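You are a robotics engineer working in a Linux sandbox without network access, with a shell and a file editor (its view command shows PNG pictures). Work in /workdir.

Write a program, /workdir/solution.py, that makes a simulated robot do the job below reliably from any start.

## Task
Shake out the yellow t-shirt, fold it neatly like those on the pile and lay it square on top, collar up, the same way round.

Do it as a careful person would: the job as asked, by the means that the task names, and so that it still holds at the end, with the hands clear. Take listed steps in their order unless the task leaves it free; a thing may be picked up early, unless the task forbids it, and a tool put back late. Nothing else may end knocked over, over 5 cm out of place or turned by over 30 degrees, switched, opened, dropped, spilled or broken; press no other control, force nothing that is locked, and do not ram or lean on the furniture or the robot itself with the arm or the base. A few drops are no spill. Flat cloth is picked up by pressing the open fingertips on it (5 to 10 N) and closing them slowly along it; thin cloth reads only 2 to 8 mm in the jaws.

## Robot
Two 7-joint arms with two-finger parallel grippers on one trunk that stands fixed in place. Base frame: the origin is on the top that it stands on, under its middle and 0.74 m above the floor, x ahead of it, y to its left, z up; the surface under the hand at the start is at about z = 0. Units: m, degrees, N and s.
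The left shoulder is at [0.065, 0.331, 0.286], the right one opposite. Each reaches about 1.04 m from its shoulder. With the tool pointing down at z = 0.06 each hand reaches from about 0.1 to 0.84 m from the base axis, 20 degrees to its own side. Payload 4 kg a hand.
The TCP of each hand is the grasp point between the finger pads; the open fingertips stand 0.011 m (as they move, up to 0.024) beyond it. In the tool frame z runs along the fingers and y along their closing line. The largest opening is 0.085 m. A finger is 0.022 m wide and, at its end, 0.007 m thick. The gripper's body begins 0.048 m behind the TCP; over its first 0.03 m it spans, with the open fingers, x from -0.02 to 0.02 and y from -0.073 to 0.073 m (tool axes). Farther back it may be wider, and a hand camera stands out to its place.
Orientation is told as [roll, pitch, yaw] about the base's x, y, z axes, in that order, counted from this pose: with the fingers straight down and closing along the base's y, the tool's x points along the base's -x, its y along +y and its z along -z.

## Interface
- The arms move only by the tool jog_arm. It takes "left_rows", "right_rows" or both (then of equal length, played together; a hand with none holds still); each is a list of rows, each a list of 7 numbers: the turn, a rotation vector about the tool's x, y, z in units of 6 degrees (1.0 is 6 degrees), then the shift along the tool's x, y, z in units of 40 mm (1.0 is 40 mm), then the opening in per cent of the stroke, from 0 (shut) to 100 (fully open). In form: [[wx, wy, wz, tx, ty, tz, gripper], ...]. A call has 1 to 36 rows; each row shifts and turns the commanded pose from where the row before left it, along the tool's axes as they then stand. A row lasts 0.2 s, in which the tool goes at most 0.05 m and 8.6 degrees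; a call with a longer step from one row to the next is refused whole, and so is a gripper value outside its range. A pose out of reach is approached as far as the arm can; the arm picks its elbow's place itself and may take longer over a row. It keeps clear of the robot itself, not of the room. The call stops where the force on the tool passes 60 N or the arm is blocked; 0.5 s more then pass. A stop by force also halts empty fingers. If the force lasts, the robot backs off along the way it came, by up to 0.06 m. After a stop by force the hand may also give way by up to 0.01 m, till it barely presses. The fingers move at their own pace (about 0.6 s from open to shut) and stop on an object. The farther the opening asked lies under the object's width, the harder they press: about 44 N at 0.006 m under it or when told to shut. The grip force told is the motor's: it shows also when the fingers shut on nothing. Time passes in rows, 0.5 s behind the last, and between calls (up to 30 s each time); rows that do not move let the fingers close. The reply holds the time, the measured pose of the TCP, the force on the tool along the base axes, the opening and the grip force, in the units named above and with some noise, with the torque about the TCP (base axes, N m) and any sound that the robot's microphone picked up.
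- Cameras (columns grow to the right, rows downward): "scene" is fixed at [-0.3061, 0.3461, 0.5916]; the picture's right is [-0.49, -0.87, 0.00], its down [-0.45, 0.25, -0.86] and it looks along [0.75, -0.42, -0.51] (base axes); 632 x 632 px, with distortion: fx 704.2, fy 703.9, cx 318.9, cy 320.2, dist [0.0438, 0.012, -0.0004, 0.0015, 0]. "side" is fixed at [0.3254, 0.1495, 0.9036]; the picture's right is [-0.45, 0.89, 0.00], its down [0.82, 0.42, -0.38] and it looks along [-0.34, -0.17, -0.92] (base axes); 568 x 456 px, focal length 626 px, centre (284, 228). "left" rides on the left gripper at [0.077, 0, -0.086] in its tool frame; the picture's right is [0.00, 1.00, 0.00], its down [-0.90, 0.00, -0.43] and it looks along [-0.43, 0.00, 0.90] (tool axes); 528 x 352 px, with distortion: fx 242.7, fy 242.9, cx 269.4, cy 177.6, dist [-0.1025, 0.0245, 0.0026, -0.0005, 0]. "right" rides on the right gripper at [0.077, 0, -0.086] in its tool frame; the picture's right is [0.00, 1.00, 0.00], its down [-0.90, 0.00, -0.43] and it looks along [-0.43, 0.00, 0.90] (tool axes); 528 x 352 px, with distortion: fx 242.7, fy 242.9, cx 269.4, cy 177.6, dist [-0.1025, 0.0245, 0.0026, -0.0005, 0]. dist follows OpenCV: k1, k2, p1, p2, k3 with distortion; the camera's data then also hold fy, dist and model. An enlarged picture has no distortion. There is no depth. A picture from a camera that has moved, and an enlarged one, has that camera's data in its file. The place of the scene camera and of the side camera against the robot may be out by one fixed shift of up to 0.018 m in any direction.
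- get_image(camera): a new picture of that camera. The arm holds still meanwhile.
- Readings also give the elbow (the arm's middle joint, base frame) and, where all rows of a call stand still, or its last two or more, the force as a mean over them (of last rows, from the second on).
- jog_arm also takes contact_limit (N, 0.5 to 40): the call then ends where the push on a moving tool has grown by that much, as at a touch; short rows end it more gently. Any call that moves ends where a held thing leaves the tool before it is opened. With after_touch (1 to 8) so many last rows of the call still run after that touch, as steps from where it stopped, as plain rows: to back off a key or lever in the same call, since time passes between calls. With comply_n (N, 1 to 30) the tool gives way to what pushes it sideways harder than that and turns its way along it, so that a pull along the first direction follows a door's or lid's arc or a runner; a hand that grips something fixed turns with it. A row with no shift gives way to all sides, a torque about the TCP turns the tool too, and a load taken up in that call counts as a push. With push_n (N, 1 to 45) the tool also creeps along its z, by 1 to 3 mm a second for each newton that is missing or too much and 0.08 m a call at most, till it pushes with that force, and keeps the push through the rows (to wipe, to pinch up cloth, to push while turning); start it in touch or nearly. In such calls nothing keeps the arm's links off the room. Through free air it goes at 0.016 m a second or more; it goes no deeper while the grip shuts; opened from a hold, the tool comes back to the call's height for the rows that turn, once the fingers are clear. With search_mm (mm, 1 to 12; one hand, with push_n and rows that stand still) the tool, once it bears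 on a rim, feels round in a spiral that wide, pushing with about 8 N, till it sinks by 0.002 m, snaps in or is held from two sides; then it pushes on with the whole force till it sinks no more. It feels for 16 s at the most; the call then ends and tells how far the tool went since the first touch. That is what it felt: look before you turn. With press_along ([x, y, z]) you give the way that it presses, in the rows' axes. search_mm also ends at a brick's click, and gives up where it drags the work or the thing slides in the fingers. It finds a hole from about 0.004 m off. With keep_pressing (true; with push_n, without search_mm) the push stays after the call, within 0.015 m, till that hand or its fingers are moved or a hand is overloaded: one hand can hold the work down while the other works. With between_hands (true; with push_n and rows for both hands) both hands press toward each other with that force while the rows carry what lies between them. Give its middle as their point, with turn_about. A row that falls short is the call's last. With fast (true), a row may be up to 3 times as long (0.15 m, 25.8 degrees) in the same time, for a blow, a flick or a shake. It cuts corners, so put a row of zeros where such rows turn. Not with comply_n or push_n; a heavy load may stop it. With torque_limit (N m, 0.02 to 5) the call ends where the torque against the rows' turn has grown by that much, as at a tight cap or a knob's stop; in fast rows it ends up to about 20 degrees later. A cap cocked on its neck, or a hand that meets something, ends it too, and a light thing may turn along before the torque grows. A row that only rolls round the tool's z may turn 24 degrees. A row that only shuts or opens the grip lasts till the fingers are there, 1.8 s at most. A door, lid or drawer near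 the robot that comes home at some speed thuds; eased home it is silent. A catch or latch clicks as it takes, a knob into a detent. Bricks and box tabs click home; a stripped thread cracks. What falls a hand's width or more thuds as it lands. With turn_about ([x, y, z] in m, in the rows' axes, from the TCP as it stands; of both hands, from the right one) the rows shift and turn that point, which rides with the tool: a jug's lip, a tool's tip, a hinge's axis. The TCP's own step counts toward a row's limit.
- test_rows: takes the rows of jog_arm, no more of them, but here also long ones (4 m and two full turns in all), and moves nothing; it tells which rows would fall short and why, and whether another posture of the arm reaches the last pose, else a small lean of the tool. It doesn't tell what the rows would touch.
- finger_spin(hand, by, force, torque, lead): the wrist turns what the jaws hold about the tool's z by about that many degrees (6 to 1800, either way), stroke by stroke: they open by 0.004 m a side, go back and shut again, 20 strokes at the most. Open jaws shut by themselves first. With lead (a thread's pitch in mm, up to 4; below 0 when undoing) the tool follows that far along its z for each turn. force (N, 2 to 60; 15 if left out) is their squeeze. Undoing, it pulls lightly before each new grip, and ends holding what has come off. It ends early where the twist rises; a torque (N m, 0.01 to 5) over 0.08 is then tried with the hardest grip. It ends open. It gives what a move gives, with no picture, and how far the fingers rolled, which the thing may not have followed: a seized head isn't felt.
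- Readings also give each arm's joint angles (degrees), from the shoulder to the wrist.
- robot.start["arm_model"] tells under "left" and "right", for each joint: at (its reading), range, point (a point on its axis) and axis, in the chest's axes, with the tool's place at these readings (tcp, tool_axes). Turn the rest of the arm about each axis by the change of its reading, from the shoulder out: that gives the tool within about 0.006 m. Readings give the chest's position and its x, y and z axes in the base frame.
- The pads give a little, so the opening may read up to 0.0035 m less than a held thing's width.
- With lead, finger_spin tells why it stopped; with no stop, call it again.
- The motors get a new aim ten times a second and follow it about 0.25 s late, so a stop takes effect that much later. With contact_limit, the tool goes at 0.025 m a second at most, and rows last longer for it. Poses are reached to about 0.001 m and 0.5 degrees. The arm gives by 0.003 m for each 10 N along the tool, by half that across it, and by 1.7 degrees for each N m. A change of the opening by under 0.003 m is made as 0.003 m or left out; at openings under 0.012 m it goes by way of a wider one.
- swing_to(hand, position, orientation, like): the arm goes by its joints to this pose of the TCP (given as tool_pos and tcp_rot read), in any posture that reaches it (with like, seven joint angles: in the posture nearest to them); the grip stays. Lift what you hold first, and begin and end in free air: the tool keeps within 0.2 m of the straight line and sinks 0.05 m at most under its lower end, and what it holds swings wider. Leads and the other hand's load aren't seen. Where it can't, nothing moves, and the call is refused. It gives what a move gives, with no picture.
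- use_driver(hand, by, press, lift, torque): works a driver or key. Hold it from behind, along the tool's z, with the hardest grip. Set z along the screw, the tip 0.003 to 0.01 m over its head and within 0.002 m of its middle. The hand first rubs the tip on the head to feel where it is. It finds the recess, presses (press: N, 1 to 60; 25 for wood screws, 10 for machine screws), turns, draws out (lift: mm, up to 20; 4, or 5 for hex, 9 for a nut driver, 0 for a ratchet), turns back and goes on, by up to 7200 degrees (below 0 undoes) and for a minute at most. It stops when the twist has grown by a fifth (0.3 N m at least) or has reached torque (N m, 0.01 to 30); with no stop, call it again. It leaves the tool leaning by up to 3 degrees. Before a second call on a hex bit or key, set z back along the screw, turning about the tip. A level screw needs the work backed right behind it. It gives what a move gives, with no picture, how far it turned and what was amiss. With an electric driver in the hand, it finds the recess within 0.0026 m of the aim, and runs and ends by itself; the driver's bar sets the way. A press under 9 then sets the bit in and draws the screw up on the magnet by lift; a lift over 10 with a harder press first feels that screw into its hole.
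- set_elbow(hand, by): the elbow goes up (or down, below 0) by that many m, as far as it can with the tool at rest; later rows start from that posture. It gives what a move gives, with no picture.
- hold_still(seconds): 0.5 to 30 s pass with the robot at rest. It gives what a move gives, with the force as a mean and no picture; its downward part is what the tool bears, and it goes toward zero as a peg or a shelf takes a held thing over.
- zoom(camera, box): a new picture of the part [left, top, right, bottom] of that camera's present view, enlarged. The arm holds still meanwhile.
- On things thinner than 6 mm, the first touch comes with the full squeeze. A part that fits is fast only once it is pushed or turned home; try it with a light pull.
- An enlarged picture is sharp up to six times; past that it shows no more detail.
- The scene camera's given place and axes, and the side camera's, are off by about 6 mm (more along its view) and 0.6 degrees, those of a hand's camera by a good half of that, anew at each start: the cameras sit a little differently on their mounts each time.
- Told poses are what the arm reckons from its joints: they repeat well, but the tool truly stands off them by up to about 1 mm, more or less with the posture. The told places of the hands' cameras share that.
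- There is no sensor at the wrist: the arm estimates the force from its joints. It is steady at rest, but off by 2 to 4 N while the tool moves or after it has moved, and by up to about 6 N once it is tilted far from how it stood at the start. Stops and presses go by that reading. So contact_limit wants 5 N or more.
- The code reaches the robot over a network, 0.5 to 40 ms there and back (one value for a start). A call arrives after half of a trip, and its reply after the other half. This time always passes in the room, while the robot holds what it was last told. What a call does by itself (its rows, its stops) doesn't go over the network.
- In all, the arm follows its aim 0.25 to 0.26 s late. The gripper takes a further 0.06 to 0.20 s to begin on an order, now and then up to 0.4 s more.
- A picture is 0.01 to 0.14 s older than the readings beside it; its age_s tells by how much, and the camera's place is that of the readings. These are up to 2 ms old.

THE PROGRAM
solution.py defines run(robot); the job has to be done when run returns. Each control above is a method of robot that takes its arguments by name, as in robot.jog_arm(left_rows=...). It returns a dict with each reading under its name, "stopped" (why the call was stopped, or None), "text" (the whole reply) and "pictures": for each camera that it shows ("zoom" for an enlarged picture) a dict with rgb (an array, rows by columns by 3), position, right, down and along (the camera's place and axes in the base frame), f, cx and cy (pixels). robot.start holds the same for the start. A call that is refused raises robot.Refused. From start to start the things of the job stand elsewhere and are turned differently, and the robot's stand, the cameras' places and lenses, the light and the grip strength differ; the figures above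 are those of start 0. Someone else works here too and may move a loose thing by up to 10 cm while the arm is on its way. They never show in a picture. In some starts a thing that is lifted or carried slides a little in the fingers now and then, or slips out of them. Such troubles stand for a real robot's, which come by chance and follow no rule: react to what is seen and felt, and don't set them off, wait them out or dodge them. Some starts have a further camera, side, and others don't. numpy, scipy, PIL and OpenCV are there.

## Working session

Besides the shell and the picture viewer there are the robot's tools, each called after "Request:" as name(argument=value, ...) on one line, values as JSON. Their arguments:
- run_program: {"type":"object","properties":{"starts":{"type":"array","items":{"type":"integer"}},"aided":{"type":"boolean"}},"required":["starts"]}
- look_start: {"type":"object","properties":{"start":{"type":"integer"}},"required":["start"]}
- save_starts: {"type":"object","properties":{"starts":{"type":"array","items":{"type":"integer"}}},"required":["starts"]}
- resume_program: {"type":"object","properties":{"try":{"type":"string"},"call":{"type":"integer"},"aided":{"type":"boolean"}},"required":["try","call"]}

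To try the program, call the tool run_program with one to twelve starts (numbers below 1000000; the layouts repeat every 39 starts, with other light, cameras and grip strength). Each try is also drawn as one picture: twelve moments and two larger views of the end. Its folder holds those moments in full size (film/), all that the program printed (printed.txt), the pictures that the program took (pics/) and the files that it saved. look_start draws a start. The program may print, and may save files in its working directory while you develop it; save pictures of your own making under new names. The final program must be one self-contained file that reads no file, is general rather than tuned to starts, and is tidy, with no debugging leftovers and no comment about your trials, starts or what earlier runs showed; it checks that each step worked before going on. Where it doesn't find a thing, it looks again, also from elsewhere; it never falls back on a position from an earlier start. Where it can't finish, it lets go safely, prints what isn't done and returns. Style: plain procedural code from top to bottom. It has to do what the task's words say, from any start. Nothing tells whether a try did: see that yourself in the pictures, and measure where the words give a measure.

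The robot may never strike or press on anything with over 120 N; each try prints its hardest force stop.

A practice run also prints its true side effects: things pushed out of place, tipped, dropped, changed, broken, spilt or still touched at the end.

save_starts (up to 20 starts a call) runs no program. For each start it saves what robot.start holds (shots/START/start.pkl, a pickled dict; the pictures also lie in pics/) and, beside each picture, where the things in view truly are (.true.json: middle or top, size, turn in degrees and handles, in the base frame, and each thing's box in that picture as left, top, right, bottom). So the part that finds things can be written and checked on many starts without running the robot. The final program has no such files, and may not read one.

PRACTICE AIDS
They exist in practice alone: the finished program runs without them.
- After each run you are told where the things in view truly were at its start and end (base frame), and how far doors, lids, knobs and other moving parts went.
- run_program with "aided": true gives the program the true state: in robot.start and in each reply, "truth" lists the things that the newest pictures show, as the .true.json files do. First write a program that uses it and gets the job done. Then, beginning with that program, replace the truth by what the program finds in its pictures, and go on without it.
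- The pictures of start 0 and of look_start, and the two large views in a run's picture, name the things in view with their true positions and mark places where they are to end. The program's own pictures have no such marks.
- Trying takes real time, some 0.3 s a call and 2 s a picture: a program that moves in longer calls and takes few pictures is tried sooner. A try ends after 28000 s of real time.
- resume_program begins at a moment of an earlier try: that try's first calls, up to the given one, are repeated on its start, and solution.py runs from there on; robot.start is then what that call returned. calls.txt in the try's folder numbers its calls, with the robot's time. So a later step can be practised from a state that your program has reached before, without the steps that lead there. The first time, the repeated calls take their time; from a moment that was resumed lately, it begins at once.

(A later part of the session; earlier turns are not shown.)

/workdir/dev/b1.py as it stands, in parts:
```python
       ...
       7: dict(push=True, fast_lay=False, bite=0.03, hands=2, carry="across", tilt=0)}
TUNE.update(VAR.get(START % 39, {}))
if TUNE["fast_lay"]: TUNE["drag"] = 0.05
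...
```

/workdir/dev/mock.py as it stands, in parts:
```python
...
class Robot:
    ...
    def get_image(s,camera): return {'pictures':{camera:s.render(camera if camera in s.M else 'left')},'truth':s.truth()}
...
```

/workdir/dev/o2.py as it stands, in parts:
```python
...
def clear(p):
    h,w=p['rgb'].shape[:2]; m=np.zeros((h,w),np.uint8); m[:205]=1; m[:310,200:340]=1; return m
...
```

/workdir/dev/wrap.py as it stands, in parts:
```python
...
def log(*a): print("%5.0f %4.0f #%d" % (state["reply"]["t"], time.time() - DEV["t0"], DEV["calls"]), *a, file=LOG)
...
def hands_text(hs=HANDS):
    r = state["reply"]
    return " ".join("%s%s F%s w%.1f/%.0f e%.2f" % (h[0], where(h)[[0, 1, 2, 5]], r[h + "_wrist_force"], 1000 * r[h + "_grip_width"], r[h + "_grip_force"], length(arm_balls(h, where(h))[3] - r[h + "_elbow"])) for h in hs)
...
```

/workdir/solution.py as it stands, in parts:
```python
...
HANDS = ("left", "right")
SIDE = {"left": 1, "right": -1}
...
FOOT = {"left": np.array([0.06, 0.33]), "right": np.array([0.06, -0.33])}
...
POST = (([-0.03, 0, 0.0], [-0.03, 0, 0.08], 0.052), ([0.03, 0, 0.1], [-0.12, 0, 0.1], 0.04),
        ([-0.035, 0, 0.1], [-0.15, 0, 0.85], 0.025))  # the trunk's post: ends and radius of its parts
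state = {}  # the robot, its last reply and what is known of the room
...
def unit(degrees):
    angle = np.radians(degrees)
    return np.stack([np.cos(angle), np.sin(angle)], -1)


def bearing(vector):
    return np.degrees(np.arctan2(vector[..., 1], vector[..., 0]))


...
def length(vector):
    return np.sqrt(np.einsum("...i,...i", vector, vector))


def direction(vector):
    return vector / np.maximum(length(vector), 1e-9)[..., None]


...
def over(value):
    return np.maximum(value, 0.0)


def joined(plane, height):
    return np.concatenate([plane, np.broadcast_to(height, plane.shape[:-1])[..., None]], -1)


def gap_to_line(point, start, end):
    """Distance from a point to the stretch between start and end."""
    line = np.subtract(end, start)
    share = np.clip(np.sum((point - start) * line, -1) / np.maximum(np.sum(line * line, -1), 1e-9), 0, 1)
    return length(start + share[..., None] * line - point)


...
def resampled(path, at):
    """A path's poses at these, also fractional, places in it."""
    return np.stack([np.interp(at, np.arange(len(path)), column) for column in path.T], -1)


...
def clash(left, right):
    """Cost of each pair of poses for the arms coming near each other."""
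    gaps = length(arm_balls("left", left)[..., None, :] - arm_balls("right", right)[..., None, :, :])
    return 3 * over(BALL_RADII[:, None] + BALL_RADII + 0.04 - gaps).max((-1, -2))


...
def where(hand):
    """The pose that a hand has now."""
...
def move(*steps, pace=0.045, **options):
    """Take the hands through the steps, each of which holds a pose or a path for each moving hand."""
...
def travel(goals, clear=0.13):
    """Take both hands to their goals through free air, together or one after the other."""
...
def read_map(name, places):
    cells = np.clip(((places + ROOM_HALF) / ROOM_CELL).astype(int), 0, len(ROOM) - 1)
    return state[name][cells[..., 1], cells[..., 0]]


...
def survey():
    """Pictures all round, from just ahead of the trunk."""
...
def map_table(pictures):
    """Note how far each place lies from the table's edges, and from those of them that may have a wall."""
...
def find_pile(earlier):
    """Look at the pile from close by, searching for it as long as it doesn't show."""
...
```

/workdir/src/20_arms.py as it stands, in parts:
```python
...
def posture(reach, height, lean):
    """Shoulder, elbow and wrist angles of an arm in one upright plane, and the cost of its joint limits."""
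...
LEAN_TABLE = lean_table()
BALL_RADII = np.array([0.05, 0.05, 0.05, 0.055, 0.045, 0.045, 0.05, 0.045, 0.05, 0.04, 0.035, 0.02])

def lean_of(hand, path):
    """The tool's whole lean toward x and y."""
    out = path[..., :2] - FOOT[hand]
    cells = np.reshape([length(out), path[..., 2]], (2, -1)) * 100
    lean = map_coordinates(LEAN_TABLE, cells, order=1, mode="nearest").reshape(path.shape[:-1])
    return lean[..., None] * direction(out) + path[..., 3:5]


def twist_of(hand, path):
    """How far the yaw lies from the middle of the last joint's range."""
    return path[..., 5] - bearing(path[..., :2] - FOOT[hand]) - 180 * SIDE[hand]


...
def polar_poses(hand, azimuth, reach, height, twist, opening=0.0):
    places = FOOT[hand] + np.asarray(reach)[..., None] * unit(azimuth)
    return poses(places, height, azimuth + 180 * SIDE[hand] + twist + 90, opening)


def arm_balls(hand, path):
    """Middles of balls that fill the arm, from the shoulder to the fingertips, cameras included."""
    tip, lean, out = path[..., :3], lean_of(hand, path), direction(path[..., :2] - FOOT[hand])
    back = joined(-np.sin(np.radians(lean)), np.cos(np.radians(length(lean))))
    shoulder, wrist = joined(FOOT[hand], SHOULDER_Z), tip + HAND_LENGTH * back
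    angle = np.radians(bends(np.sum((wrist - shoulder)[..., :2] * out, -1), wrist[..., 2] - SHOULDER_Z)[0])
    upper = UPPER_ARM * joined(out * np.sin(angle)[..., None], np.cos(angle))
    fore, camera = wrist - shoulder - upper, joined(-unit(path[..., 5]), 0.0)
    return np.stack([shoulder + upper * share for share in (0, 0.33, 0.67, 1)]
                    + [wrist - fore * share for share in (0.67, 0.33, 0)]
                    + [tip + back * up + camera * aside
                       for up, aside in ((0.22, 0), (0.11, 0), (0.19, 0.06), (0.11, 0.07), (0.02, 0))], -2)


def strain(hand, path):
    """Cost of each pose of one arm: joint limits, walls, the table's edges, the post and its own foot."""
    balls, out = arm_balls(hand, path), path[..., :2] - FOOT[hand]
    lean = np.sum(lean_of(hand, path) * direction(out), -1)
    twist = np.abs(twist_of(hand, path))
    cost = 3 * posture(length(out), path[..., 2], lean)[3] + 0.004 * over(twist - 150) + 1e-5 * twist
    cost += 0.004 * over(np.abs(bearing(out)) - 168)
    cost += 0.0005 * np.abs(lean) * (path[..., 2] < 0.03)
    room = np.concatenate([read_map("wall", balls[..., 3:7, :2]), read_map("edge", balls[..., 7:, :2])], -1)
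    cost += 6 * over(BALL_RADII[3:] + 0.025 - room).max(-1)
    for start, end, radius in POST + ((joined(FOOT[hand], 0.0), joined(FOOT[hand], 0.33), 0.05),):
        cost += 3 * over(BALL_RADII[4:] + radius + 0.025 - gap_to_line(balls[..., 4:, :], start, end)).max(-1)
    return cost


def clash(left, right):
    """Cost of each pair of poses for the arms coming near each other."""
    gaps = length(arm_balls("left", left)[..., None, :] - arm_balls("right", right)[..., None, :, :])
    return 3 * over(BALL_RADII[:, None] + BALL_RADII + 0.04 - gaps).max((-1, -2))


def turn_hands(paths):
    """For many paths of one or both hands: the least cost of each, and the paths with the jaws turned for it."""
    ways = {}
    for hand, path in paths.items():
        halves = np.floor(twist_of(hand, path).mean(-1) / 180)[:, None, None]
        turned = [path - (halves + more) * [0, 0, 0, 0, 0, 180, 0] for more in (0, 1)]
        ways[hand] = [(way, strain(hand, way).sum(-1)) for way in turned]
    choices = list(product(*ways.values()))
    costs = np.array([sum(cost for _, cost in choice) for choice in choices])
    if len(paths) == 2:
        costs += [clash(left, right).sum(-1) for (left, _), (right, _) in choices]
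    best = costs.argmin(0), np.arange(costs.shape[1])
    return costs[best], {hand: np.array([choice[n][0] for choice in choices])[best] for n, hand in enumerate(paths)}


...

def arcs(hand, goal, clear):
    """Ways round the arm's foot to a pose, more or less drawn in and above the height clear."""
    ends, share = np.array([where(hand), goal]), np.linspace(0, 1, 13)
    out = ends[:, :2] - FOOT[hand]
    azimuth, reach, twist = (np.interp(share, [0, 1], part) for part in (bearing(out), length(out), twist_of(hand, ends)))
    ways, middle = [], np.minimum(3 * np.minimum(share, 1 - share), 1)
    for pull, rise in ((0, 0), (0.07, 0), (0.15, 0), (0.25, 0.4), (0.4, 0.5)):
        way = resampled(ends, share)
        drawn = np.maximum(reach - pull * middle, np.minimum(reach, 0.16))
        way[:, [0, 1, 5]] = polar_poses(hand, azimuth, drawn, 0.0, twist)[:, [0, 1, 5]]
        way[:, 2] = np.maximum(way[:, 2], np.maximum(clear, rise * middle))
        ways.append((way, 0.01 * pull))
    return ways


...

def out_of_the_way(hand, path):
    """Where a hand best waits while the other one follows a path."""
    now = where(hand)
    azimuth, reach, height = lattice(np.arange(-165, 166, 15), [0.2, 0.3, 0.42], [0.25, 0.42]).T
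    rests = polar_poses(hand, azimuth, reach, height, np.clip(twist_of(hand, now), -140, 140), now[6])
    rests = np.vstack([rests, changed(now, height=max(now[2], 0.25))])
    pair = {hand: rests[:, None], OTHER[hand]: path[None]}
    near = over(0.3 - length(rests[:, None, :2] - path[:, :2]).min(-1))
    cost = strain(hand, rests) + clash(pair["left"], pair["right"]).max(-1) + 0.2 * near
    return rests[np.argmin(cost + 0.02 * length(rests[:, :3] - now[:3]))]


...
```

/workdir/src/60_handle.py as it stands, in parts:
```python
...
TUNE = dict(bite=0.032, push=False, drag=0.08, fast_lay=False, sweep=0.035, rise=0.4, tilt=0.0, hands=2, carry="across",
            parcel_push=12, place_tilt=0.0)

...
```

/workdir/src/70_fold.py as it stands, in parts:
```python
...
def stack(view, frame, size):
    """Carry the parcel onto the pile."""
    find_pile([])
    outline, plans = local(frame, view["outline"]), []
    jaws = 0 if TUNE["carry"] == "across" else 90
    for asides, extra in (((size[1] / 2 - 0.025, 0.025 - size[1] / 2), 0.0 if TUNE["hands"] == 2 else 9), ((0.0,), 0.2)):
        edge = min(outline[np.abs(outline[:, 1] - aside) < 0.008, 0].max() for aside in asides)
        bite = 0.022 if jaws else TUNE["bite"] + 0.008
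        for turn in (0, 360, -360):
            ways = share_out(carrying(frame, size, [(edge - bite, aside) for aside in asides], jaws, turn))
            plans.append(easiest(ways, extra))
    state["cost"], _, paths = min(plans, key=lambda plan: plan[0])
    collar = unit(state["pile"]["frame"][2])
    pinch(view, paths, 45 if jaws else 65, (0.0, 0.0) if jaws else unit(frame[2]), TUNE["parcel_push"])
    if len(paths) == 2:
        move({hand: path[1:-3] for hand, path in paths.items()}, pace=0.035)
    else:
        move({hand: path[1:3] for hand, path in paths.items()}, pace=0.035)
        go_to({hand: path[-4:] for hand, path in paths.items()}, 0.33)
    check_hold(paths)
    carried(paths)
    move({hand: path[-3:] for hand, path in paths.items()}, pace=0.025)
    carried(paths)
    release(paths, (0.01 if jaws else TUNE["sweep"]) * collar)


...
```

```bash
cd /workdir && cat > dev/e5.py <<'EOF'
def dev_run(robot):
    state.update(robot=robot, reply=robot.start, model=robot.start["arm_model"], opening=dict.fromkeys(HANDS, 100.0))
    pictures = survey(); map_table(pictures); find_pile(pictures)
    mid = np.array([0.4, -0.02])
    for across, yl, yr in ((180, 180, -180), (180, 0, -180), (0, 180, -180), (90, 270, -90), (90, 90, -90), (90, 90, -270), (90, 180, -180)):
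        P = {h: np.r_[mid + SIDE[h] * unit(across) * 0.13, 0.16, 0, 0, y, 50] for h, y in zip(HANDS, (yl, yr))}
        try:
            travel(P)
            for gap in np.arange(0.22, 0.09, -0.012):
                Q = {h: np.r_[mid + SIDE[h] * unit(across) * gap / 2, P[h][2:]] for h in HANDS}
                move(Q); e = max(length(where(h)[:3] - Q[h][:3]) for h in HANDS); f = max(length(np.array(state["reply"][h + "_wrist_force"])) for h in HANDS)
                if e > 0.004 or f > 9: break
        except Trouble as t: log(t)
        log(across, yl, yr, "gap", gap, "err", e, "clash", clash(Q["left"], Q["right"]), hands_text())
        robot.get_image(camera="scene")
        move(P)
EOF
cat src/*.py dev/wrap.py dev/e5.py > solution.py
```

```text
(no output)
```

Request:
run_program(starts=[2], aided=true)

```text
start 2: the program ran to its end; ended at 120 s after 92 calls; force stops 0; side effects: none; picture: runs/010_start2/film.png
truly, at the start (base frame, m): yellow t-shirt middle [0.389, 0.078, 0.03], its own corners (two of the hem, then the upper outer ends) [[0.317, 0.113, 0.002], [0.373, 0.052, 0.005], [0.361, -0.004, 0.001], [0.352, 0.176, 0.001]], the middle of its top edge [0.482, 0.034, 0.009], 18% lying open; folded red t-shirt middle [0.297, -0.37, 0.052], turned -90.0 degrees; folded cream t-shirt middle [0.308, -0.371, 0.031], turned -89.0 degrees; folded green t-shirt middle [0.299, -0.368, 0.01], turned -91.0 degrees
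truly, at the end (base frame, m): yellow t-shirt middle [0.389, 0.078, 0.03], its own corners (two of the hem, then the upper outer ends) [[0.317, 0.113, 0.002], [0.373, 0.052, 0.005], [0.361, -0.004, 0.001], [0.352, 0.176, 0.001]], the middle of its top edge [0.482, 0.034, 0.009], 18% lying open; folded red t-shirt middle [0.297, -0.37, 0.052], turned -90.0 degrees; folded cream t-shirt middle [0.308, -0.371, 0.031], turned -89.0 degrees; folded green t-shirt middle [0.299, -0.368, 0.01], turned -91.0 degrees
```

```bash
cd /workdir; cut -c1-330 runs/010_start2/log.txt
```

```text
    4    3 #1 swung l[ 0.272  0.152  0.43  20.   ] F[1.0, 1.4, 0.0] w85.1/0 e0.00
   10    9 #3 swung l[  0.272   0.152   0.43  139.9  ] F[0.2, 0.3, 0.5] w85.1/0 e0.00
   17   17 #5 swung l[  0.272   0.152   0.43  259.9  ] F[0.0, -0.9, 0.3] w85.1/0 e0.00
   19   20 #7 swung r[  0.273  -0.152   0.43  -20.   ] F[1.8, 0.0, -1.0] w85.1/0 e0.01
   26   27 #9 swung r[   0.272   -0.152    0.43  -139.8  ] F[0.0, -0.8, -0.4] w85.1/0 e0.00
   33   34 #11 swung r[   0.272   -0.152    0.43  -259.9  ] F[0.1, -0.8, -0.1] w85.1/0 e0.00
   36   40 #14 marks [0.058 0.021 0.016 0.022]
   36   40 #14 pile {'frame': array([ 0.294, -0.369,  0.   ]), 'size': array([0.224, 0.212]), 'height': np.float64(0.05800000000000002)} {'name': 'folded red t-shirt', 'centre': [0.297, -0.37, 0.052], 'size': [0.215, 0.244, 0.021], 'yaw': -90.0, 'tilt': 0, 'foot_top_z': [0.041, 0.062]}
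   46   52 #23 180 180 -180 gap 0.13599999999999993 err 0.0043670549319588916 clash 0.17700000000000032 l[  0.328  -0.021   0.159 179.6  ] F[-10.3, -0.7, 1.0] w42.9/0 e0.03 r[   0.472   -0.022    0.16  -180.399] F[12.5, -1.0, -0.8] w42.9/0 e0.02
   62   73 #37 STOPPED jog_arm stopped in row 1 (left hand): the arm was blocked (arm near the other arm); the commanded pose is now the measured one [([0.3441, -0.0203, 0.1819], [0.2, 0.7, -0.5]), ([0.4554, -0.0197, 0.1827], [0.9, -0.9, -0.9])]
   63   73 #37 the arm was stopped: stopped in row 1 (left hand): the arm was blocked (arm near the other arm); the commanded pose is now the measured one
   63   73 #37 180 0 -180 gap 0.0999999999999999 err 0.0007088416531366201 clash 0.1636133594496449 l[ 0.344 -0.02   0.159  0.1  ] F[0.2, 0.7, -0.5] w42.9/0 e0.01 r[   0.455   -0.02     0.16  -180.   ] F[0.9, -0.9, -0.9] w42.9/0 e0.03
   76   90 #48 0 180 -180 gap 0.13599999999999993 err 0.004834834655305613 clash 0.17700000000000032 l[  0.472  -0.018   0.161 180.201] F[9.6, 1.4, -1.4] w42.9/0 e0.03 r[   0.328   -0.019    0.16  -179.596] F[-9.9, -2.3, 0.4] w42.9/0 e0.00
   86  103 #59 90 270 -90 gap 0.13599999999999993 err 0.004040177239915717 clash 0.17700000000000024 l[  0.401   0.052   0.16  270.104] F[-1.9, 11.9, -0.5] w42.9/0 e0.08 r[  0.401  -0.092   0.159 -90.4  ] F[3.5, -11.7, -2.2] w42.9/0 e0.02
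   96  117 #67 90 90 -90 gap 0.17199999999999996 err 0.0065201407247692 clash 0.2340000000000002 l[ 0.402  0.072  0.16  90.4  ] F[0.7, 20.1, 1.3] w42.9/0 e0.02 r[  0.4    -0.112   0.159 -89.999] F[-1.3, -20.8, -0.8] w42.9/0 e0.02
  108  131 #78 90 90 -270 gap 0.13599999999999993 err 0.004189497347267105 clash 0.17700000000000024 l[ 0.401  0.052  0.159 90.099] F[0.4, 13.0, -1.4] w42.9/0 e0.02 r[   0.401   -0.092    0.16  -270.098] F[1.1, -11.7, 0.2] w42.9/0 e0.06
  119  144 #90 90 180 -180 gap 0.12399999999999992 err 0.0043379204234935565 clash 0.04800000000000029 l[  0.401   0.046   0.159 180.001] F[0.4, 8.4, 0.1] w42.9/0 e0.03 r[   0.401   -0.086    0.159 -180.401] F[2.2, -8.8, 0.6] w42.5/0 e0.02
  120  147 #92 END
```

```bash
cd /workdir
python3 - <<'EOF'
s=open('src/20_arms.py').read()
s=s.replace("BALL_RADII = np.array([0.05, 0.05, 0.05, 0.055, 0.045, 0.045, 0.05, 0.045, 0.05, 0.04, 0.035, 0.02])",
"""HAND_BALLS = np.array([[0.25, 0, 0, 0.048], [0.19, 0.05, 0, 0.045], [0.11, 0.06, 0, 0.035], [0.18, 0, 0.02, 0.048],
                       [0.18, 0, -0.02, 0.048], [0.1, 0, 0.03, 0.04], [0.1, 0, -0.03, 0.04],
                       [0.02, 0, 0, 0.025]])  # behind the fingertips, toward the camera, along the jaws; radius
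BALL_RADII = np.r_[0.05, 0.05, 0.05, 0.055, 0.047, 0.047, 0.05, HAND_BALLS[:, 3]]""")
s=s.replace("""    fore, camera = wrist - shoulder - upper, joined(-unit(path[..., 5]), 0.0)
""","""    fore, camera, jaws = wrist - shoulder - upper, joined(-unit(path[..., 5]), 0.0), joined(unit(path[..., 5] + 90), 0.0)
""").replace("""                    + [tip + back * up + camera * aside
                       for up, aside in ((0.22, 0), (0.11, 0), (0.19, 0.06), (0.11, 0.07), (0.02, 0))], -2)""",
"""                    + [tip + back * ball[0] + camera * ball[1] + jaws * ball[2] for ball in HAND_BALLS], -2)""")
s=s.replace("return 3 * over(BALL_RADII[:, None] + BALL_RADII + 0.04 - gaps).max((-1, -2))","""margin = np.where(np.arange(len(BALL_RADII)) < 7, 0.02, 0.012) + BALL_RADII
    return 4 * over(margin[:, None] + margin - gaps).max((-1, -2))""")
open('src/20_arms.py','w').write(s)
EOF
cat src/*.py dev/wrap.py dev/b1.py > solution.py && (python3 dev/mock.py 2 4 8 10 11 13 > /tmp/m1 & python3 dev/mock.py 22 24 5 16 17 7 > /tmp/m2; wait; cat /tmp/m1 /tmp/m2 | cut -c1-100 | grep -v "sim time"); for s in 2 4 8 10 11 13 22 24 5 16 17 7; do echo $s $(grep -o "cost [0-9.]*" /tmp/mock_start$s/log.txt | cut -c6- | tail -6) $(grep -c swung /tmp/mock_start$s/log.txt); done
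```

```text
== start 2
MOCK wall/post 98.90000000000002 left 0.588 0.012 [-0.01  0.12  0.44]
MOCK arms 123.20000000000005 0.02 [ 0.27 -0.21  0.13] [ 0.55 -0.17  0.13]
MOCK arms 125.30000000000004 0.012 [ 0.27 -0.21  0.15] [ 0.55 -0.17  0.15]
MOCK arms 188.49999999999997 0.017 [ 0.16 -0.36  0.35] [ 0.16 -0.5   0.43]
MOCK arms 192.19999999999996 0.02 [ 0.16 -0.37  0.29] [ 0.16 -0.5   0.43]
placed 1 hands [[0.114, -0.1], [-0.116, -0.1], [-0.116, 0.1], [0.114, 0.1]]
== start 4
MOCK arms 129.9 0.019 [0.21 0.59 0.27] [0.22 0.27 0.47]
MOCK arms 134.4 0.02 [0.21 0.59 0.27] [0.22 0.27 0.47]
placed 1 hands [[0.116, -0.1], [-0.114, -0.1], [-0.114, 0.1], [0.116, 0.1]]
== start 8
MOCK arms 86.80000000000001 0.016 [0.14 0.52 0.41] [-0.    0.12  0.41]
MOCK arms 120.30000000000001 0.015 [0.21 0.4  0.1 ] [0.03 0.18 0.1 ]
MOCK arms 122.4 0.018 [0.21 0.4  0.15] [0.03 0.18 0.15]
MOCK arms 161.69999999999993 0.019 [0.15 0.25 0.16] [0.38 0.13 0.19]
MOCK arms 167.29999999999993 0.019 [0.2  0.35 0.17] [0.08 0.19 0.17]
MOCK arms 169.79999999999993 0.01 [0.19 0.34 0.11] [0.08 0.21 0.11]
MOCK arms 199.1999999999999 0.012 [ 0.31 -0.14  0.35] [ 0.18 -0.22  0.43]
MOCK arms 204.0999999999999 -0.026 [ 0.16 -0.32  0.31] [ 0.01 -0.14  0.43]
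placed 1 hands [[0.131, -0.1], [-0.099, -0.1], [-0.099, 0.1], [0.131, 0.1]]
== start 10
MOCK wall/post 99.10000000000001 left 0.588 0.012 [-0.01  0.12  0.44]
MOCK arms 126.80000000000003 0.018 [ 0.27 -0.19  0.15] [ 0.55 -0.15  0.15]
MOCK arms 192.60000000000002 0.016 [ 0.15 -0.36  0.35] [ 0.16 -0.5   0.43]
placed 1 hands [[0.109, -0.1], [-0.121, -0.1], [-0.121, 0.1], [0.109, 0.1]]
== start 11
MOCK arms 109.90000000000002 0.019 [0.27 0.36 0.26] [0.27 0.1  0.26]
placed 1 hands [[0.11, -0.1], [-0.12, -0.1], [-0.12, 0.1], [0.11, 0.1]]
== start 13
MOCK arms 64.7 0.014 [ 0.57 -0.16  0.23] [ 0.27 -0.12  0.43]
MOCK arms 66.4 0.017 [ 0.57 -0.16  0.27] [ 0.27 -0.12  0.43]
MOCK arms 115.20000000000002 0.019 [0.27 0.36 0.26] [0.27 0.1  0.26]
placed 1 hands [[0.132, -0.1], [-0.098, -0.1], [-0.098, 0.1], [0.132, 0.1]]
== start 22
MOCK arms 124.40000000000006 0.016 [ 0.27 -0.23  0.1 ] [ 0.55 -0.19  0.1 ]
MOCK arms 126.50000000000006 0.007 [ 0.27 -0.23  0.15] [ 0.55 -0.19  0.15]
placed 1 hands [[0.115, -0.1], [-0.115, -0.1], [-0.115, 0.1], [0.115, 0.1]]
== start 24
placed 1 hands [[0.115, -0.1], [-0.115, -0.1], [-0.115, 0.1], [0.115, 0.1]]
== start 5
MOCK arms 80.39999999999999 0.019 [ 0.13 -0.16  0.47] [ 0.48 -0.33  0.43]
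MOCK arms 82.1 0.019 [ 0.13 -0.16  0.47] [ 0.48 -0.33  0.43]
MOCK arms 121.4 0.015 [ 0.24 -0.04  0.25] [ 0.33 -0.28  0.25]
MOCK arms 146.0 0.005 [0.12 0.09 0.47] [ 0.1  -0.13  0.37]
MOCK arms 180.29999999999993 0.012 [0.35 0.15 0.18] [0.26 0.04 0.16]
placed 1 hands [[0.12, -0.1], [-0.11, -0.1], [-0.11, 0.1], [0.12, 0.1]]
MOCK short 213.79999999999993 right [ 0.7  -0.32  0.18] [  7.  76. -27.   2.  40. 117. -48.]
MOCK short 215.89999999999992 right [ 0.7  -0.32  0.21] [  7.  73. -27.   2.  41. 117. -47.]
== start 16
MOCK arms 49.400000000000006 0.006 [ 0.01 -0.19  0.09] [ 0.62 -0.33  0.43]
MOCK arms 51.50000000000001 0.003 [ 0.01 -0.19  0.15] [ 0.62 -0.33  0.43]
MOCK wall/post 132.60000000000005 left 0.299 -0.024 [ 0.04 -0.    0.26]
placed 1 hands [[0.132, -0.1], [-0.098, -0.1], [-0.098, 0.1], [0.132, 0.1]]
== start 17
MOCK arms 121.10000000000002 0.011 [ 0.05 -0.21  0.07] [ 0.27 -0.39  0.07]
MOCK arms 123.20000000000002 0.007 [ 0.05 -0.21  0.15] [ 0.27 -0.39  0.15]
MOCK arms 136.9 0.02 [0.21 0.08 0.08] [ 0.08 -0.19  0.04]
MOCK arms 163.29999999999995 0.009 [ 0.22 -0.27  0.47] [ 0.42 -0.54  0.43]
MOCK arms 165.59999999999997 0.011 [ 0.22 -0.27  0.47] [ 0.42 -0.54  0.43]
MOCK arms 169.29999999999995 0.011 [ 0.11 -0.24  0.11] [ 0.24 -0.35  0.11]
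placed 1 hands [[0.116, -0.1], [-0.114, -0.1], [-0.114, 0.1], [0.116, 0.1]]
== start 7
MOCK arms 194.69999999999996 0.012 [ 0.21 -0.15  0.22] [ 0.22 -0.29  0.18]
MOCK arms 197.59999999999997 0.016 [ 0.14 -0.1   0.11] [ 0.22 -0.23  0.11]
MOCK arms 198.89999999999998 0.017 [ 0.14 -0.1   0.03] [ 0.22 -0.23  0.03]
MOCK arms 201.59999999999997 0.017 [ 0.17 -0.08  0.06] [ 0.25 -0.22  0.06]
placed 2 hands [[0.105, -0.1], [-0.125, -0.1], [-0.125, 0.1], [0.105, 0.1]]
2 0.016 0.055 0.010 0.012 0.018 0.207 6
4 0.008 0.067 0.019 0.010 0.104 0.214 6
8 0.012 0.142 0.081 0.084 0.027 0.206 6
10 0.016 0.054 0.011 0.012 0.018 0.207 6
11 0.009 0.063 0.019 0.011 0.024 0.212 6
13 0.009 0.063 0.019 0.011 0.024 0.207 6
22 0.017 0.087 0.036 0.012 0.018 0.207 6
24 0.014 0.054 0.022 0.011 0.017 0.207 6
5 0.010 0.056 0.011 0.022 0.017 0.203 6
16 0.009 0.042 0.023 0.013 0.017 0.207 6
17 0.028 0.124 0.066 0.035 0.023 0.210 6
7 0.040 0.128 0.008 0.014 0.019 0.014 6
```

```bash
cd /workdir && python3 - <<'EOF'
s=open('src/20_arms.py').read()
a=s.index('def strain('); b=s.index('def turn_hands(')
s=s[:a]+'''def tight(gap):
    """Cost of passing something with this little room."""
    return 5 * over(0.025 - gap) + 0.1 * over(0.09 - gap)


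def strain(hand, path):
    """Cost of each pose of one arm: joint limits, walls, the table's edges, the post and the arms' feet."""
    balls, out = arm_balls(hand, path), path[..., :2] - FOOT[hand]
    lean = np.sum(lean_of(hand, path) * direction(out), -1)
    twist = np.abs(twist_of(hand, path))
    cost = 3 * posture(length(out), path[..., 2], lean)[3] + 0.004 * over(twist - 150) + 1e-5 * twist
    cost += 0.004 * over(np.abs(bearing(out)) - 168) + 0.0005 * np.abs(lean) * (path[..., 2] < 0.03)
    room = np.concatenate([read_map("wall", balls[..., 3:7, :2]), read_map("edge", balls[..., 7:, :2])], -1)
    cost += tight((room - BALL_RADII[3:]).min(-1))
    feet = tuple((joined(FOOT[arm], 0.0), joined(FOOT[arm], 0.33), 0.05 if arm == hand else 0.1) for arm in HANDS)
    gaps = [gap_to_line(balls[..., 4:, :], start, end) - radius - BALL_RADII[4:] for start, end, radius in POST + feet]
    return cost + tight(np.min(gaps, (0, -1)))


def clash(left, right):
    """Cost of each pair of poses for the arms coming near each other."""
    gaps = length(arm_balls("left", left)[..., None, :] - arm_balls("right", right)[..., None, :, :])
    radii = BALL_RADII + 0.012 * (np.arange(len(BALL_RADII)) < 7)
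    return tight((gaps - radii[:, None] - radii).min((-1, -2)))


'''+s[b:]
a=s.index('def arcs('); b=s.index('def out_of_the_way(')
s=s[:a]+'''def arcs(hand, start, goal, clear):
    """Ways round the arm's foot from pose to pose, more or less drawn in and above the height clear."""
    ends, share = np.array([start, goal]), np.linspace(0, 1, 21)
    out = ends[:, :2] - FOOT[hand]
    azimuth, reach, twist = (np.interp(share, [0, 1], part) for part in (bearing(out), length(out), twist_of(hand, ends)))
    ways, middle = [], np.minimum(4 * np.minimum(share, 1 - share), 1)
    for pull, rise in ((0, 0), (0.08, 0), (0.2, 0), (0.5, 0.45)):
        way = resampled(ends, share)
        drawn = np.maximum(reach - pull * middle, np.minimum(reach, 0.16 if rise else 0.22))
        way[:, [0, 1, 5]] = polar_poses(hand, azimuth, drawn, 0.0, twist)[:, [0, 1, 5]]
        way[:, 2] = np.maximum(way[:, 2], np.maximum(clear, rise * middle))
        ways.append((way, 0.02 * pull))
    return ways


def route(starts, goals, clear):
    """The cost and the paths of the best way for both hands, going together or one after the other."""
    steps = np.arange(41)
    timings = ((steps / 2, steps / 2, 0.0), (steps, steps - 20, 0.003), (steps - 20, steps, 0.003))
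    lefts, rights, costs = [], [], []
    for (left, left_cost), (right, right_cost), (left_at, right_at, delay) in product(
            *(arcs(hand, starts[hand], goals[hand], clear) for hand in HANDS), timings):
        lefts.append(resampled(left, left_at))
        rights.append(resampled(right, right_at))
        costs.append(left_cost + right_cost + delay)
    lefts, rights = np.array(lefts), np.array(rights)
    along = strain("left", lefts) + strain("right", rights) + clash(lefts, rights)
    costs = costs + along.max(-1) - along[:, [0, -1]].max(-1)
    best = costs.argmin()
    return costs[best], {"left": np.vstack([lefts[best], goals["left"]]), "right": np.vstack([rights[best], goals["right"]])}


def travel(goals, clear):
    """Take both hands to their goals through free air, if need be by way of a place where both are drawn in."""
    starts = {hand: where(hand) for hand in HANDS}
    plans = [[route(starts, goals, clear)]]
    if plans[0][0][0] > 0.04:
        for ends in (starts, goals):
            drawn = {hand: polar_poses(hand, -25 * SIDE[hand], 0.2, max(clear, 0.3), twist_of(hand, ends[hand]), goals[hand][6])
                     for hand in HANDS}
            plans.append([route(starts, drawn, clear), route(drawn, goals, clear)])
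    for _, paths in min(plans, key=lambda legs: sum(cost for cost, _ in legs)):
        move({hand: path[0] for hand, path in paths.items()}, paths)


'''+s[b:]
open('src/20_arms.py','w').write(s)
s=open('src/70_fold.py').read()
s=s.replace("    find_pile([])\n","""    find_pile([])
    if TUNE["end"] < 0:
        frame, state["pile"]["frame"] = frame + [0, 0, 180], state["pile"]["frame"] + [0, 0, 180]
""")
open('src/70_fold.py','w').write(s)
s=open('src/60_handle.py').read()
s=s.replace("place_tilt=0.0)","place_tilt=0.0, end=1)")
open('src/60_handle.py','w').write(s)
s=open('dev/b1.py').read()
s='''VAR = {2: dict(push=False, fast_lay=False, bite=0.03, hands=1, carry="across", tilt=0),
       4: dict(push=True, fast_lay=True, bite=0.03, hands=1, carry="across", tilt=10),
       8: dict(push=False, fast_lay=True, bite=0.036, hands=1, carry="along"),
       10: dict(push=True, fast_lay=False, bite=0.036, hands=1, carry="across", tilt=0, end=-1),
       11: dict(push=False, fast_lay=False, bite=0.036, hands=1, carry="across", tilt=10, place_tilt=20),
       13: dict(push=True, fast_lay=True, bite=0.036, hands=1, carry="along", end=-1),
       22: dict(push=False, fast_lay=True, bite=0.03, hands=1, carry="across", tilt=10, end=-1),
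       24: dict(push=True, fast_lay=False, bite=0.03, hands=1, carry="across", tilt=0, place_tilt=20),
       5: dict(push=False, fast_lay=False, bite=0.024, hands=2, carry="across", tilt=10),
       16: dict(push=True, fast_lay=True, bite=0.024, hands=1, carry="across", tilt=0, end=-1),
       17: dict(push=False, fast_lay=True, bite=0.03, hands=2, carry="along"),
       7: dict(push=True, fast_lay=False, bite=0.03, hands=2, carry="across", tilt=0)}
'''+s[s.index('TUNE.update'):]
open('dev/b1.py','w').write(s)
EOF
cat src/*.py dev/wrap.py dev/b1.py > solution.py && (python3 dev/mock.py 2 4 8 10 11 13 > /tmp/m1 & python3 dev/mock.py 22 24 5 16 17 7 > /tmp/m2; wait; cat /tmp/m1 /tmp/m2 | cut -c1-100 | grep -v "sim time" | grep -v "arms [0-9.]* 0.0[12]"); for s in 2 4 8 10 11 13 22 24 5 16 17 7; do echo $s $(grep -o "cost [0-9.]*" /tmp/mock_start$s/log.txt | cut -c6- | tail -6) $(grep -c swung /tmp/mock_start$s/log.txt); done; tail -1 /tmp/m1
```

```text
== start 2
placed 1 hands [[0.114, -0.1], [-0.116, -0.1], [-0.116, 0.1], [0.114, 0.1]]
== start 4
placed 1 hands [[0.116, -0.1], [-0.114, -0.1], [-0.114, 0.1], [0.116, 0.1]]
== start 8
placed 1 hands [[0.131, -0.1], [-0.099, -0.1], [-0.099, 0.1], [0.131, 0.1]]
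== start 10
placed 1 hands [[-0.109, 0.1], [0.121, 0.1], [0.121, -0.1], [-0.109, -0.1]]
== start 11
placed 1 hands [[0.11, -0.1], [-0.12, -0.1], [-0.12, 0.1], [0.11, 0.1]]
== start 13
placed 1 hands [[-0.13, 0.1], [0.1, 0.1], [0.1, -0.1], [-0.13, -0.1]]
== start 22
MOCK arms 132.10000000000002 0.004 [0.24 0.05 0.29] [ 0.11 -0.12  0.29]
MOCK arms 162.59999999999997 0.009 [ 0.25 -0.06  0.17] [ 0.35 -0.17  0.21]
placed 1 hands [[-0.116, 0.1], [0.114, 0.1], [0.114, -0.1], [-0.116, -0.1]]
== start 24
placed 1 hands [[0.115, -0.1], [-0.115, -0.1], [-0.115, 0.1], [0.115, 0.1]]
== start 5
placed 1 hands [[0.12, -0.1], [-0.11, -0.1], [-0.11, 0.1], [0.12, 0.1]]
== start 16
placed 1 hands [[-0.122, 0.1], [0.108, 0.1], [0.108, -0.1], [-0.122, -0.1]]
== start 17
MOCK arms 116.60000000000001 0.009 [ 0.33 -0.25  0.2 ] [ 0.12 -0.13  0.2 ]
placed 2 hands [[0.119, -0.099], [-0.111, -0.099], [-0.111, 0.101], [0.119, 0.101]]
== start 7
placed 2 hands [[0.105, -0.1], [-0.125, -0.1], [-0.125, 0.1], [0.105, 0.1]]
2 0.050 0.202 0.021 0.033 0.053 0.432 6
4 0.018 0.139 0.047 0.020 0.132 0.221 6
8 0.030 0.323 0.020 0.030 0.051 0.250 6
10 0.050 0.197 0.020 0.030 0.051 0.208 6
11 0.019 0.125 0.046 0.019 0.123 0.222 6
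13 0.018 0.125 0.046 0.020 0.123 0.210 6
22 0.043 0.269 0.049 0.025 0.082 0.213 6
24 0.032 0.106 0.036 0.019 0.046 0.211 6
5 0.025 0.122 0.038 0.056 0.052 0.203 6
16 0.031 0.095 0.042 0.013 0.050 0.206 6
17 0.058 0.461 0.011 0.043 0.063 0.088 6
7 0.087 0.177 0.012 0.041 0.056 0.056 6
sim time 212 holding 79 real 16
```

Request:
run_program(starts=[2,4,8,10,11,13,22,24,5,16,17,7], aided=true)

```text
start 2: the program ran to its end; ended at 300 s after 155 calls; force stops 0; side effects: none; picture: runs/011_start2/film.png
truly, at the start (base frame, m): yellow t-shirt middle [0.389, 0.078, 0.03], its own corners (two of the hem, then the upper outer ends) [[0.317, 0.113, 0.002], [0.373, 0.052, 0.005], [0.361, -0.004, 0.001], [0.352, 0.176, 0.001]], the middle of its top edge [0.482, 0.034, 0.009], 18% lying open; folded red t-shirt middle [0.297, -0.37, 0.052], turned -90.0 degrees; folded cream t-shirt middle [0.308, -0.371, 0.031], turned -89.0 degrees; folded green t-shirt middle [0.299, -0.368, 0.01], turned -91.0 degrees
truly, at the end (base frame, m): yellow t-shirt middle [0.26, -0.388, 0.084], its own corners (two of the hem, then the upper outer ends) [[0.355, -0.309, 0.075], [0.377, -0.405, 0.089], [0.308, -0.42, 0.074], [0.278, -0.333, 0.086]], the middle of its top edge [0.358, -0.376, 0.071], 25% lying open; folded red t-shirt middle [0.297, -0.37, 0.052], turned -90.0 degrees; folded cream t-shirt middle [0.308, -0.371, 0.031], turned -89.0 degrees

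start 4: the program ran to its end; ended at 498 s after 223 calls; force stops 0; side effects: none; picture: runs/011_start4/film.png
truly, at the start (base frame, m): yellow t-shirt middle [0.378, 0.223, 0.03], its own corners (two of the hem, then the upper outer ends) [[0.312, 0.269, 0.002], [0.357, 0.2, 0.005], [0.337, 0.147, 0.001], [0.356, 0.326, 0.001]], the middle of its top edge [0.462, 0.166, 0.009], 17% lying open; folded red t-shirt middle [0.347, -0.27, 0.052], turned -90.0 degrees; folded cream t-shirt middle [0.358, -0.271, 0.031], turned -89.0 degrees; folded green t-shirt middle [0.35, -0.268, 0.01], turned -91.0 degrees
truly, at the end (base frame, m): yellow t-shirt middle [0.348, 0.041, 0.011], its own corners (two of the hem, then the upper outer ends) [[0.497, 0.216, 0.008], [0.552, -0.045, 0.014], [0.298, -0.089, 0.008], [0.17, 0.121, 0.026]], the middle of its top edge [0.233, -0.003, 0.001], 65% lying open; folded red t-shirt middle [0.347, -0.27, 0.052], turned -90.0 degrees; folded cream t-shirt middle [0.358, -0.271, 0.031], turned -89.0 degrees; folded green t-shirt middle [0.35, -0.268, 0.01], turned -91.0 degrees
trying again: the right hand did not get to its place
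CRASH SystemError('too long')

start 8: the program ran to its end; ended at 258 s after 132 calls; force stops 0; side effects: none; picture: runs/011_start8/film.png
truly, at the start (base frame, m): yellow t-shirt middle [0.394, 0.146, 0.03], its own corners (two of the hem, then the upper outer ends) [[0.322, 0.181, 0.002], [0.378, 0.12, 0.005], [0.366, 0.064, 0.001], [0.358, 0.244, 0.001]], the middle of its top edge [0.487, 0.102, 0.009], 18% lying open; folded red t-shirt middle [0.297, -0.32, 0.052], turned -90.0 degrees
truly, at the end (base frame, m): yellow t-shirt middle [0.258, -0.249, 0.06], its own corners (two of the hem, then the upper outer ends) [[0.162, -0.077, 0.024], [0.431, -0.187, 0.022], [0.282, -0.369, 0.071], [0.165, -0.234, 0.078]], the middle of its top edge [0.355, -0.327, 0.098], 36% lying open; folded red t-shirt middle [0.297, -0.32, 0.052], turned -90.0 degrees

start 10: the program ran to its end; ended at 510 s after 214 calls; force stops 0; side effects: none; picture: runs/011_start10/film.png
truly, at the start (base frame, m): yellow t-shirt middle [0.314, 0.099, 0.03], its own corners (two of the hem, then the upper outer ends) [[0.236, 0.117, 0.002], [0.304, 0.07, 0.005], [0.306, 0.013, 0.001], [0.256, 0.186, 0.001]], the middle of its top edge [0.414, 0.078, 0.009], 18% lying open; folded red t-shirt middle [0.297, -0.37, 0.052], turned -90.0 degrees; folded cream t-shirt middle [0.308, -0.371, 0.031], turned -89.0 degrees; folded green t-shirt middle [0.299, -0.368, 0.01], turned -91.0 degrees
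truly, at the end (base frame, m): yellow t-shirt middle [0.309, 0.158, 0.021], its own corners (two of the hem, then the upper outer ends) [[0.346, 0.27, 0.009], [0.344, 0.338, 0.004], [0.39, 0.301, 0.009], [0.305, 0.005, 0.001]], the middle of its top edge [0.33, 0.096, 0.002], 29% lying open; folded cream t-shirt middle [0.312, -0.377, 0.031], turned -89.0 degrees; folded red t-shirt middle [0.305, -0.385, 0.052], turned -92.0 degrees; folded green t-shirt middle [0.304, -0.374, 0.01], turned -92.0 degrees
trying again: the cloth is not in the fingers
trying again: the cloth is not in the fingers
CRASH SystemError('too long')

start 11: the program ran to its end; ended at 172 s after 81 calls; force stops 0; side effects: wash tee is still touched; picture: runs/011_start11/film.png
truly, at the start (base frame, m): yellow t-shirt middle [0.401, 0.138, 0.03], its own corners (two of the hem, then the upper outer ends) [[0.321, 0.133, 0.002], [0.399, 0.108, 0.005], [0.416, 0.053, 0.001], [0.32, 0.205, 0.001]], the middle of its top edge [0.503, 0.146, 0.009], 18% lying open; folded red t-shirt middle [0.347, -0.32, 0.052], turned -90.0 degrees; folded cream t-shirt middle [0.358, -0.321, 0.031], turned -89.0 degrees; folded green t-shirt middle [0.35, -0.318, 0.01], turned -91.0 degrees
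truly, at the end (base frame, m): yellow t-shirt middle [0.364, 0.097, 0.007], its own corners (two of the hem, then the upper outer ends) [[0.458, -0.148, 0.027], [0.191, -0.079, 0.048], [0.203, 0.291, 0.006], [0.566, 0.172, 0.001]], the middle of its top edge [0.415, 0.311, 0.004], 80% lying open; folded green t-shirt middle [0.341, -0.33, 0.01], turned -94.0 degrees; folded cream t-shirt middle [0.342, -0.341, 0.031], turned -92.0 degrees; folded red t-shirt middle [0.326, -0.347, 0.052], turned -94.0 degrees
CRASH Trouble('the arm was stopped: stopped in row 3 (left hand): the held thing left the tool; the commanded pose is now the measured one')

start 13: the program ran to its end; ended at 356 s after 160 calls; force stops 0; side effects: none; picture: runs/011_start13/film.png
truly, at the start (base frame, m): yellow t-shirt middle [0.367, 0.113, 0.03], its own corners (two of the hem, then the upper outer ends) [[0.294, 0.145, 0.002], [0.352, 0.087, 0.005], [0.343, 0.031, 0.001], [0.326, 0.21, 0.001]], the middle of its top edge [0.462, 0.074, 0.009], 18% lying open; folded red t-shirt middle [0.347, -0.32, 0.052], turned -90.0 degrees; folded cream t-shirt middle [0.358, -0.321, 0.031], turned -89.0 degrees; folded green t-shirt middle [0.35, -0.318, 0.01], turned -91.0 degrees
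truly, at the end (base frame, m): yellow t-shirt middle [0.464, 0.131, 0.015], its own corners (two of the hem, then the upper outer ends) [[0.581, -0.101, 0.004], [0.468, -0.06, 0.001], [0.427, 0.247, 0.001], [0.526, 0.107, 0.001]], the middle of its top edge [0.392, 0.288, 0.004], 35% lying open; folded red t-shirt middle [0.348, -0.324, 0.052], turned -90.0 degrees; folded cream t-shirt middle [0.356, -0.321, 0.031], turned -88.0 degrees; folded green t-shirt middle [0.346, -0.317, 0.01], turned -91.0 degrees
trying again: the cloth is not in the fingers
trying again: the cloth is not in the fingers
trying again: the cloth is not in the fingers
trying again: the cloth is not in the fingers
trying again: the cloth is not in the fingers
trying again: the cloth is not in the fingers
trying again: the cloth is not in the fingers
CRASH SystemError('too long')

start 22: the program ran to its end; ended at 390 s after 188 calls; force stops 0; side effects: none; picture: runs/011_start22/film.png
truly, at the start (base frame, m): yellow t-shirt middle [0.393, 0.069, 0.03], its own corners (two of the hem, then the upper outer ends) [[0.322, 0.109, 0.002], [0.374, 0.044, 0.005], [0.359, -0.01, 0.001], [0.361, 0.17, 0.001]], the middle of its top edge [0.482, 0.021, 0.009], 18% lying open; folded red t-shirt middle [0.297, -0.42, 0.052], turned -90.0 degrees; folded cream t-shirt middle [0.308, -0.421, 0.031], turned -89.0 degrees; folded green t-shirt middle [0.3, -0.417, 0.01], turned -91.0 degrees
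truly, at the end (base frame, m): yellow t-shirt middle [0.309, -0.426, 0.08], its own corners (two of the hem, then the upper outer ends) [[0.379, -0.4, 0.083], [0.406, -0.49, 0.071], [0.33, -0.424, 0.104], [0.436, -0.343, 0.025]], the middle of its top edge [0.371, -0.429, 0.064], 25% lying open; folded red t-shirt middle [0.297, -0.42, 0.052], turned -90.0 degrees; folded cream t-shirt middle [0.308, -0.421, 0.031], turned -89.0 degrees; folded green t-shirt middle [0.3, -0.417, 0.01], turned -91.0 degrees
trying again: the cloth is not in the fingers
CRASH SystemError('too long')

start 24: the program ran to its end; ended at 217 s after 102 calls; force stops 0; side effects: wash tee is still touched; picture: runs/011_start24/film.png
truly, at the start (base frame, m): yellow t-shirt middle [0.418, 0.046, 0.03], its own corners (two of the hem, then the upper outer ends) [[0.339, 0.059, 0.002], [0.41, 0.016, 0.005], [0.414, -0.041, 0.001], [0.355, 0.129, 0.001]], the middle of its top edge [0.519, 0.031, 0.009], 18% lying open; folded red t-shirt middle [0.347, -0.42, 0.052], turned -90.0 degrees; folded cream t-shirt middle [0.358, -0.421, 0.031], turned -89.0 degrees; folded green t-shirt middle [0.349, -0.418, 0.01], turned -91.0 degrees
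truly, at the end (base frame, m): yellow t-shirt middle [0.351, 0.163, 0.011], its own corners (two of the hem, then the upper outer ends) [[0.594, 0.144, 0.01], [0.542, 0.023, 0.007], [0.195, 0.19, 0.023], [0.316, 0.285, 0.003]], the middle of its top edge [0.172, 0.253, 0.01], 51% lying open; folded green t-shirt middle [0.349, -0.418, 0.01], turned -91.0 degrees; folded cream t-shirt middle [0.358, -0.421, 0.031], turned -89.0 degrees; folded red t-shirt middle [0.347, -0.42, 0.052], turned -90.0 degrees
CRASH Trouble('the cloth is not in the fingers')

start 5: the program ran to its end; ended at 210 s after 89 calls; force stops 0; side effects: none; picture: runs/011_start5/film.png
truly, at the start (base frame, m): yellow t-shirt middle [0.368, -0.081, 0.03], its own corners (two of the hem, then the upper outer ends) [[0.309, -0.136, 0.002], [0.386, -0.106, 0.005], [0.434, -0.138, 0.001], [0.263, -0.08, 0.001]], the middle of its top edge [0.442, -0.011, 0.009], 18% lying open; folded red t-shirt middle [0.613, -0.405, 0.052], turned -45.0 degrees; folded cream t-shirt middle [0.622, -0.397, 0.031], turned -44.0 degrees; folded green t-shirt middle [0.613, -0.401, 0.01], turned -46.0 degrees
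truly, at the end (base frame, m): yellow t-shirt middle [0.398, -0.102, 0.006], its own corners (two of the hem, then the upper outer ends) [[0.157, 0.021, 0.002], [0.388, 0.169, 0.008], [0.661, -0.128, 0.009], [0.356, -0.225, 0.001]], the middle of its top edge [0.501, -0.28, 0.002], 82% lying open; folded red t-shirt middle [0.613, -0.405, 0.052], turned -45.0 degrees; folded cream t-shirt middle [0.622, -0.397, 0.031], turned -44.0 degrees; folded green t-shirt middle [0.613, -0.401, 0.01], turned -46.0 degrees
trying again: the arm was stopped: stopped in row 5 (left hand): the arm was blocked (upper arm on something outside); the commanded pose is now the measured one
CRASH Trouble('the left hand did not get to its place')

start 16: the program ran to its end; ended at 218 s after 103 calls; force stops 0; side effects: wash tee is still touched; picture: runs/011_start16/film.png
truly, at the start (base frame, m): yellow t-shirt middle [0.359, 0.048, 0.03], its own corners (two of the hem, then the upper outer ends) [[0.279, 0.039, 0.002], [0.359, 0.017, 0.005], [0.379, -0.036, 0.001], [0.275, 0.111, 0.001]], the middle of its top edge [0.46, 0.061, 0.009], 18% lying open; folded red t-shirt middle [0.613, -0.335, 0.052], turned -45.0 degrees; folded cream t-shirt middle [0.622, -0.327, 0.031], turned -44.0 degrees; folded green t-shirt middle [0.613, -0.331, 0.01], turned -46.0 degrees
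truly, at the end (base frame, m): yellow t-shirt middle [0.343, -0.088, 0.004], its own corners (two of the hem, then the upper outer ends) [[0.484, 0.181, 0.013], [0.648, -0.112, 0.001], [0.325, -0.286, 0.001], [0.168, 0.027, 0.001]], the middle of its top edge [0.148, -0.194, 0.002], 92% lying open; folded cream t-shirt middle [0.622, -0.327, 0.031], turned -44.0 degrees; folded green t-shirt middle [0.613, -0.331, 0.01], turned -46.0 degrees; folded red t-shirt middle [0.613, -0.335, 0.052], turned -45.0 degrees
CRASH Trouble('the cloth is not in the fingers')

start 17: the program ran to its end; ended at 464 s after 214 calls; force stops 0; side effects: none; picture: runs/011_start17/film.png
truly, at the start (base frame, m): yellow t-shirt middle [0.291, -0.123, 0.03], its own corners (two of the hem, then the upper outer ends) [[0.211, -0.132, 0.002], [0.291, -0.154, 0.005], [0.31, -0.207, 0.001], [0.207, -0.059, 0.001]], the middle of its top edge [0.392, -0.11, 0.009], 18% lying open; folded red t-shirt middle [0.542, -0.405, 0.052], turned -45.0 degrees; folded cream t-shirt middle [0.551, -0.397, 0.031], turned -44.0 degrees; folded green t-shirt middle [0.542, -0.401, 0.01], turned -46.0 degrees
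truly, at the end (base frame, m): yellow t-shirt middle [0.33, -0.111, 0.005], its own corners (two of the hem, then the upper outer ends) [[0.408, -0.395, 0.004], [0.586, -0.17, 0.024], [0.344, 0.151, 0.025], [0.207, -0.175, 0.001]], the middle of its top edge [0.156, 0.015, 0.002], 87% lying open; folded red t-shirt middle [0.542, -0.412, 0.052], turned -44.0 degrees; folded cream t-shirt middle [0.551, -0.398, 0.031], turned -44.0 degrees; folded green t-shirt middle [0.543, -0.402, 0.01], turned -46.0 degrees
CRASH Trouble('the left hand did not get to its place')

start 7: the program ran to its end; ended at 159 s after 67 calls; force stops 0; side effects: wash tee is still touched; picture: runs/011_start7/film.png
truly, at the start (base frame, m): yellow t-shirt middle [0.206, -0.028, 0.03], its own corners (two of the hem, then the upper outer ends) [[0.144, -0.079, 0.002], [0.222, -0.054, 0.005], [0.268, -0.088, 0.001], [0.101, -0.021, 0.001]], the middle of its top edge [0.284, 0.037, 0.009], 17% lying open; folded red t-shirt middle [0.542, -0.335, 0.052], turned -45.0 degrees; folded cream t-shirt middle [0.551, -0.327, 0.031], turned -44.0 degrees; folded green t-shirt middle [0.542, -0.331, 0.01], turned -46.0 degrees
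truly, at the end (base frame, m): yellow t-shirt middle [0.313, -0.086, 0.021], its own corners (two of the hem, then the upper outer ends) [[0.466, 0.119, 0.086], [0.392, -0.099, 0.016], [0.263, -0.268, 0.007], [0.427, -0.184, 0.002]], the middle of its top edge [0.187, -0.203, 0.022], 32% lying open; folded red t-shirt middle [0.53, -0.338, 0.052], turned -41.0 degrees; folded green t-shirt middle [0.532, -0.33, 0.01], turned -43.0 degrees; folded cream t-shirt middle [0.539, -0.327, 0.031], turned -41.0 degrees
trying again: the left hand did not get to its place
CRASH Trouble('the right hand did not get to its place')
```

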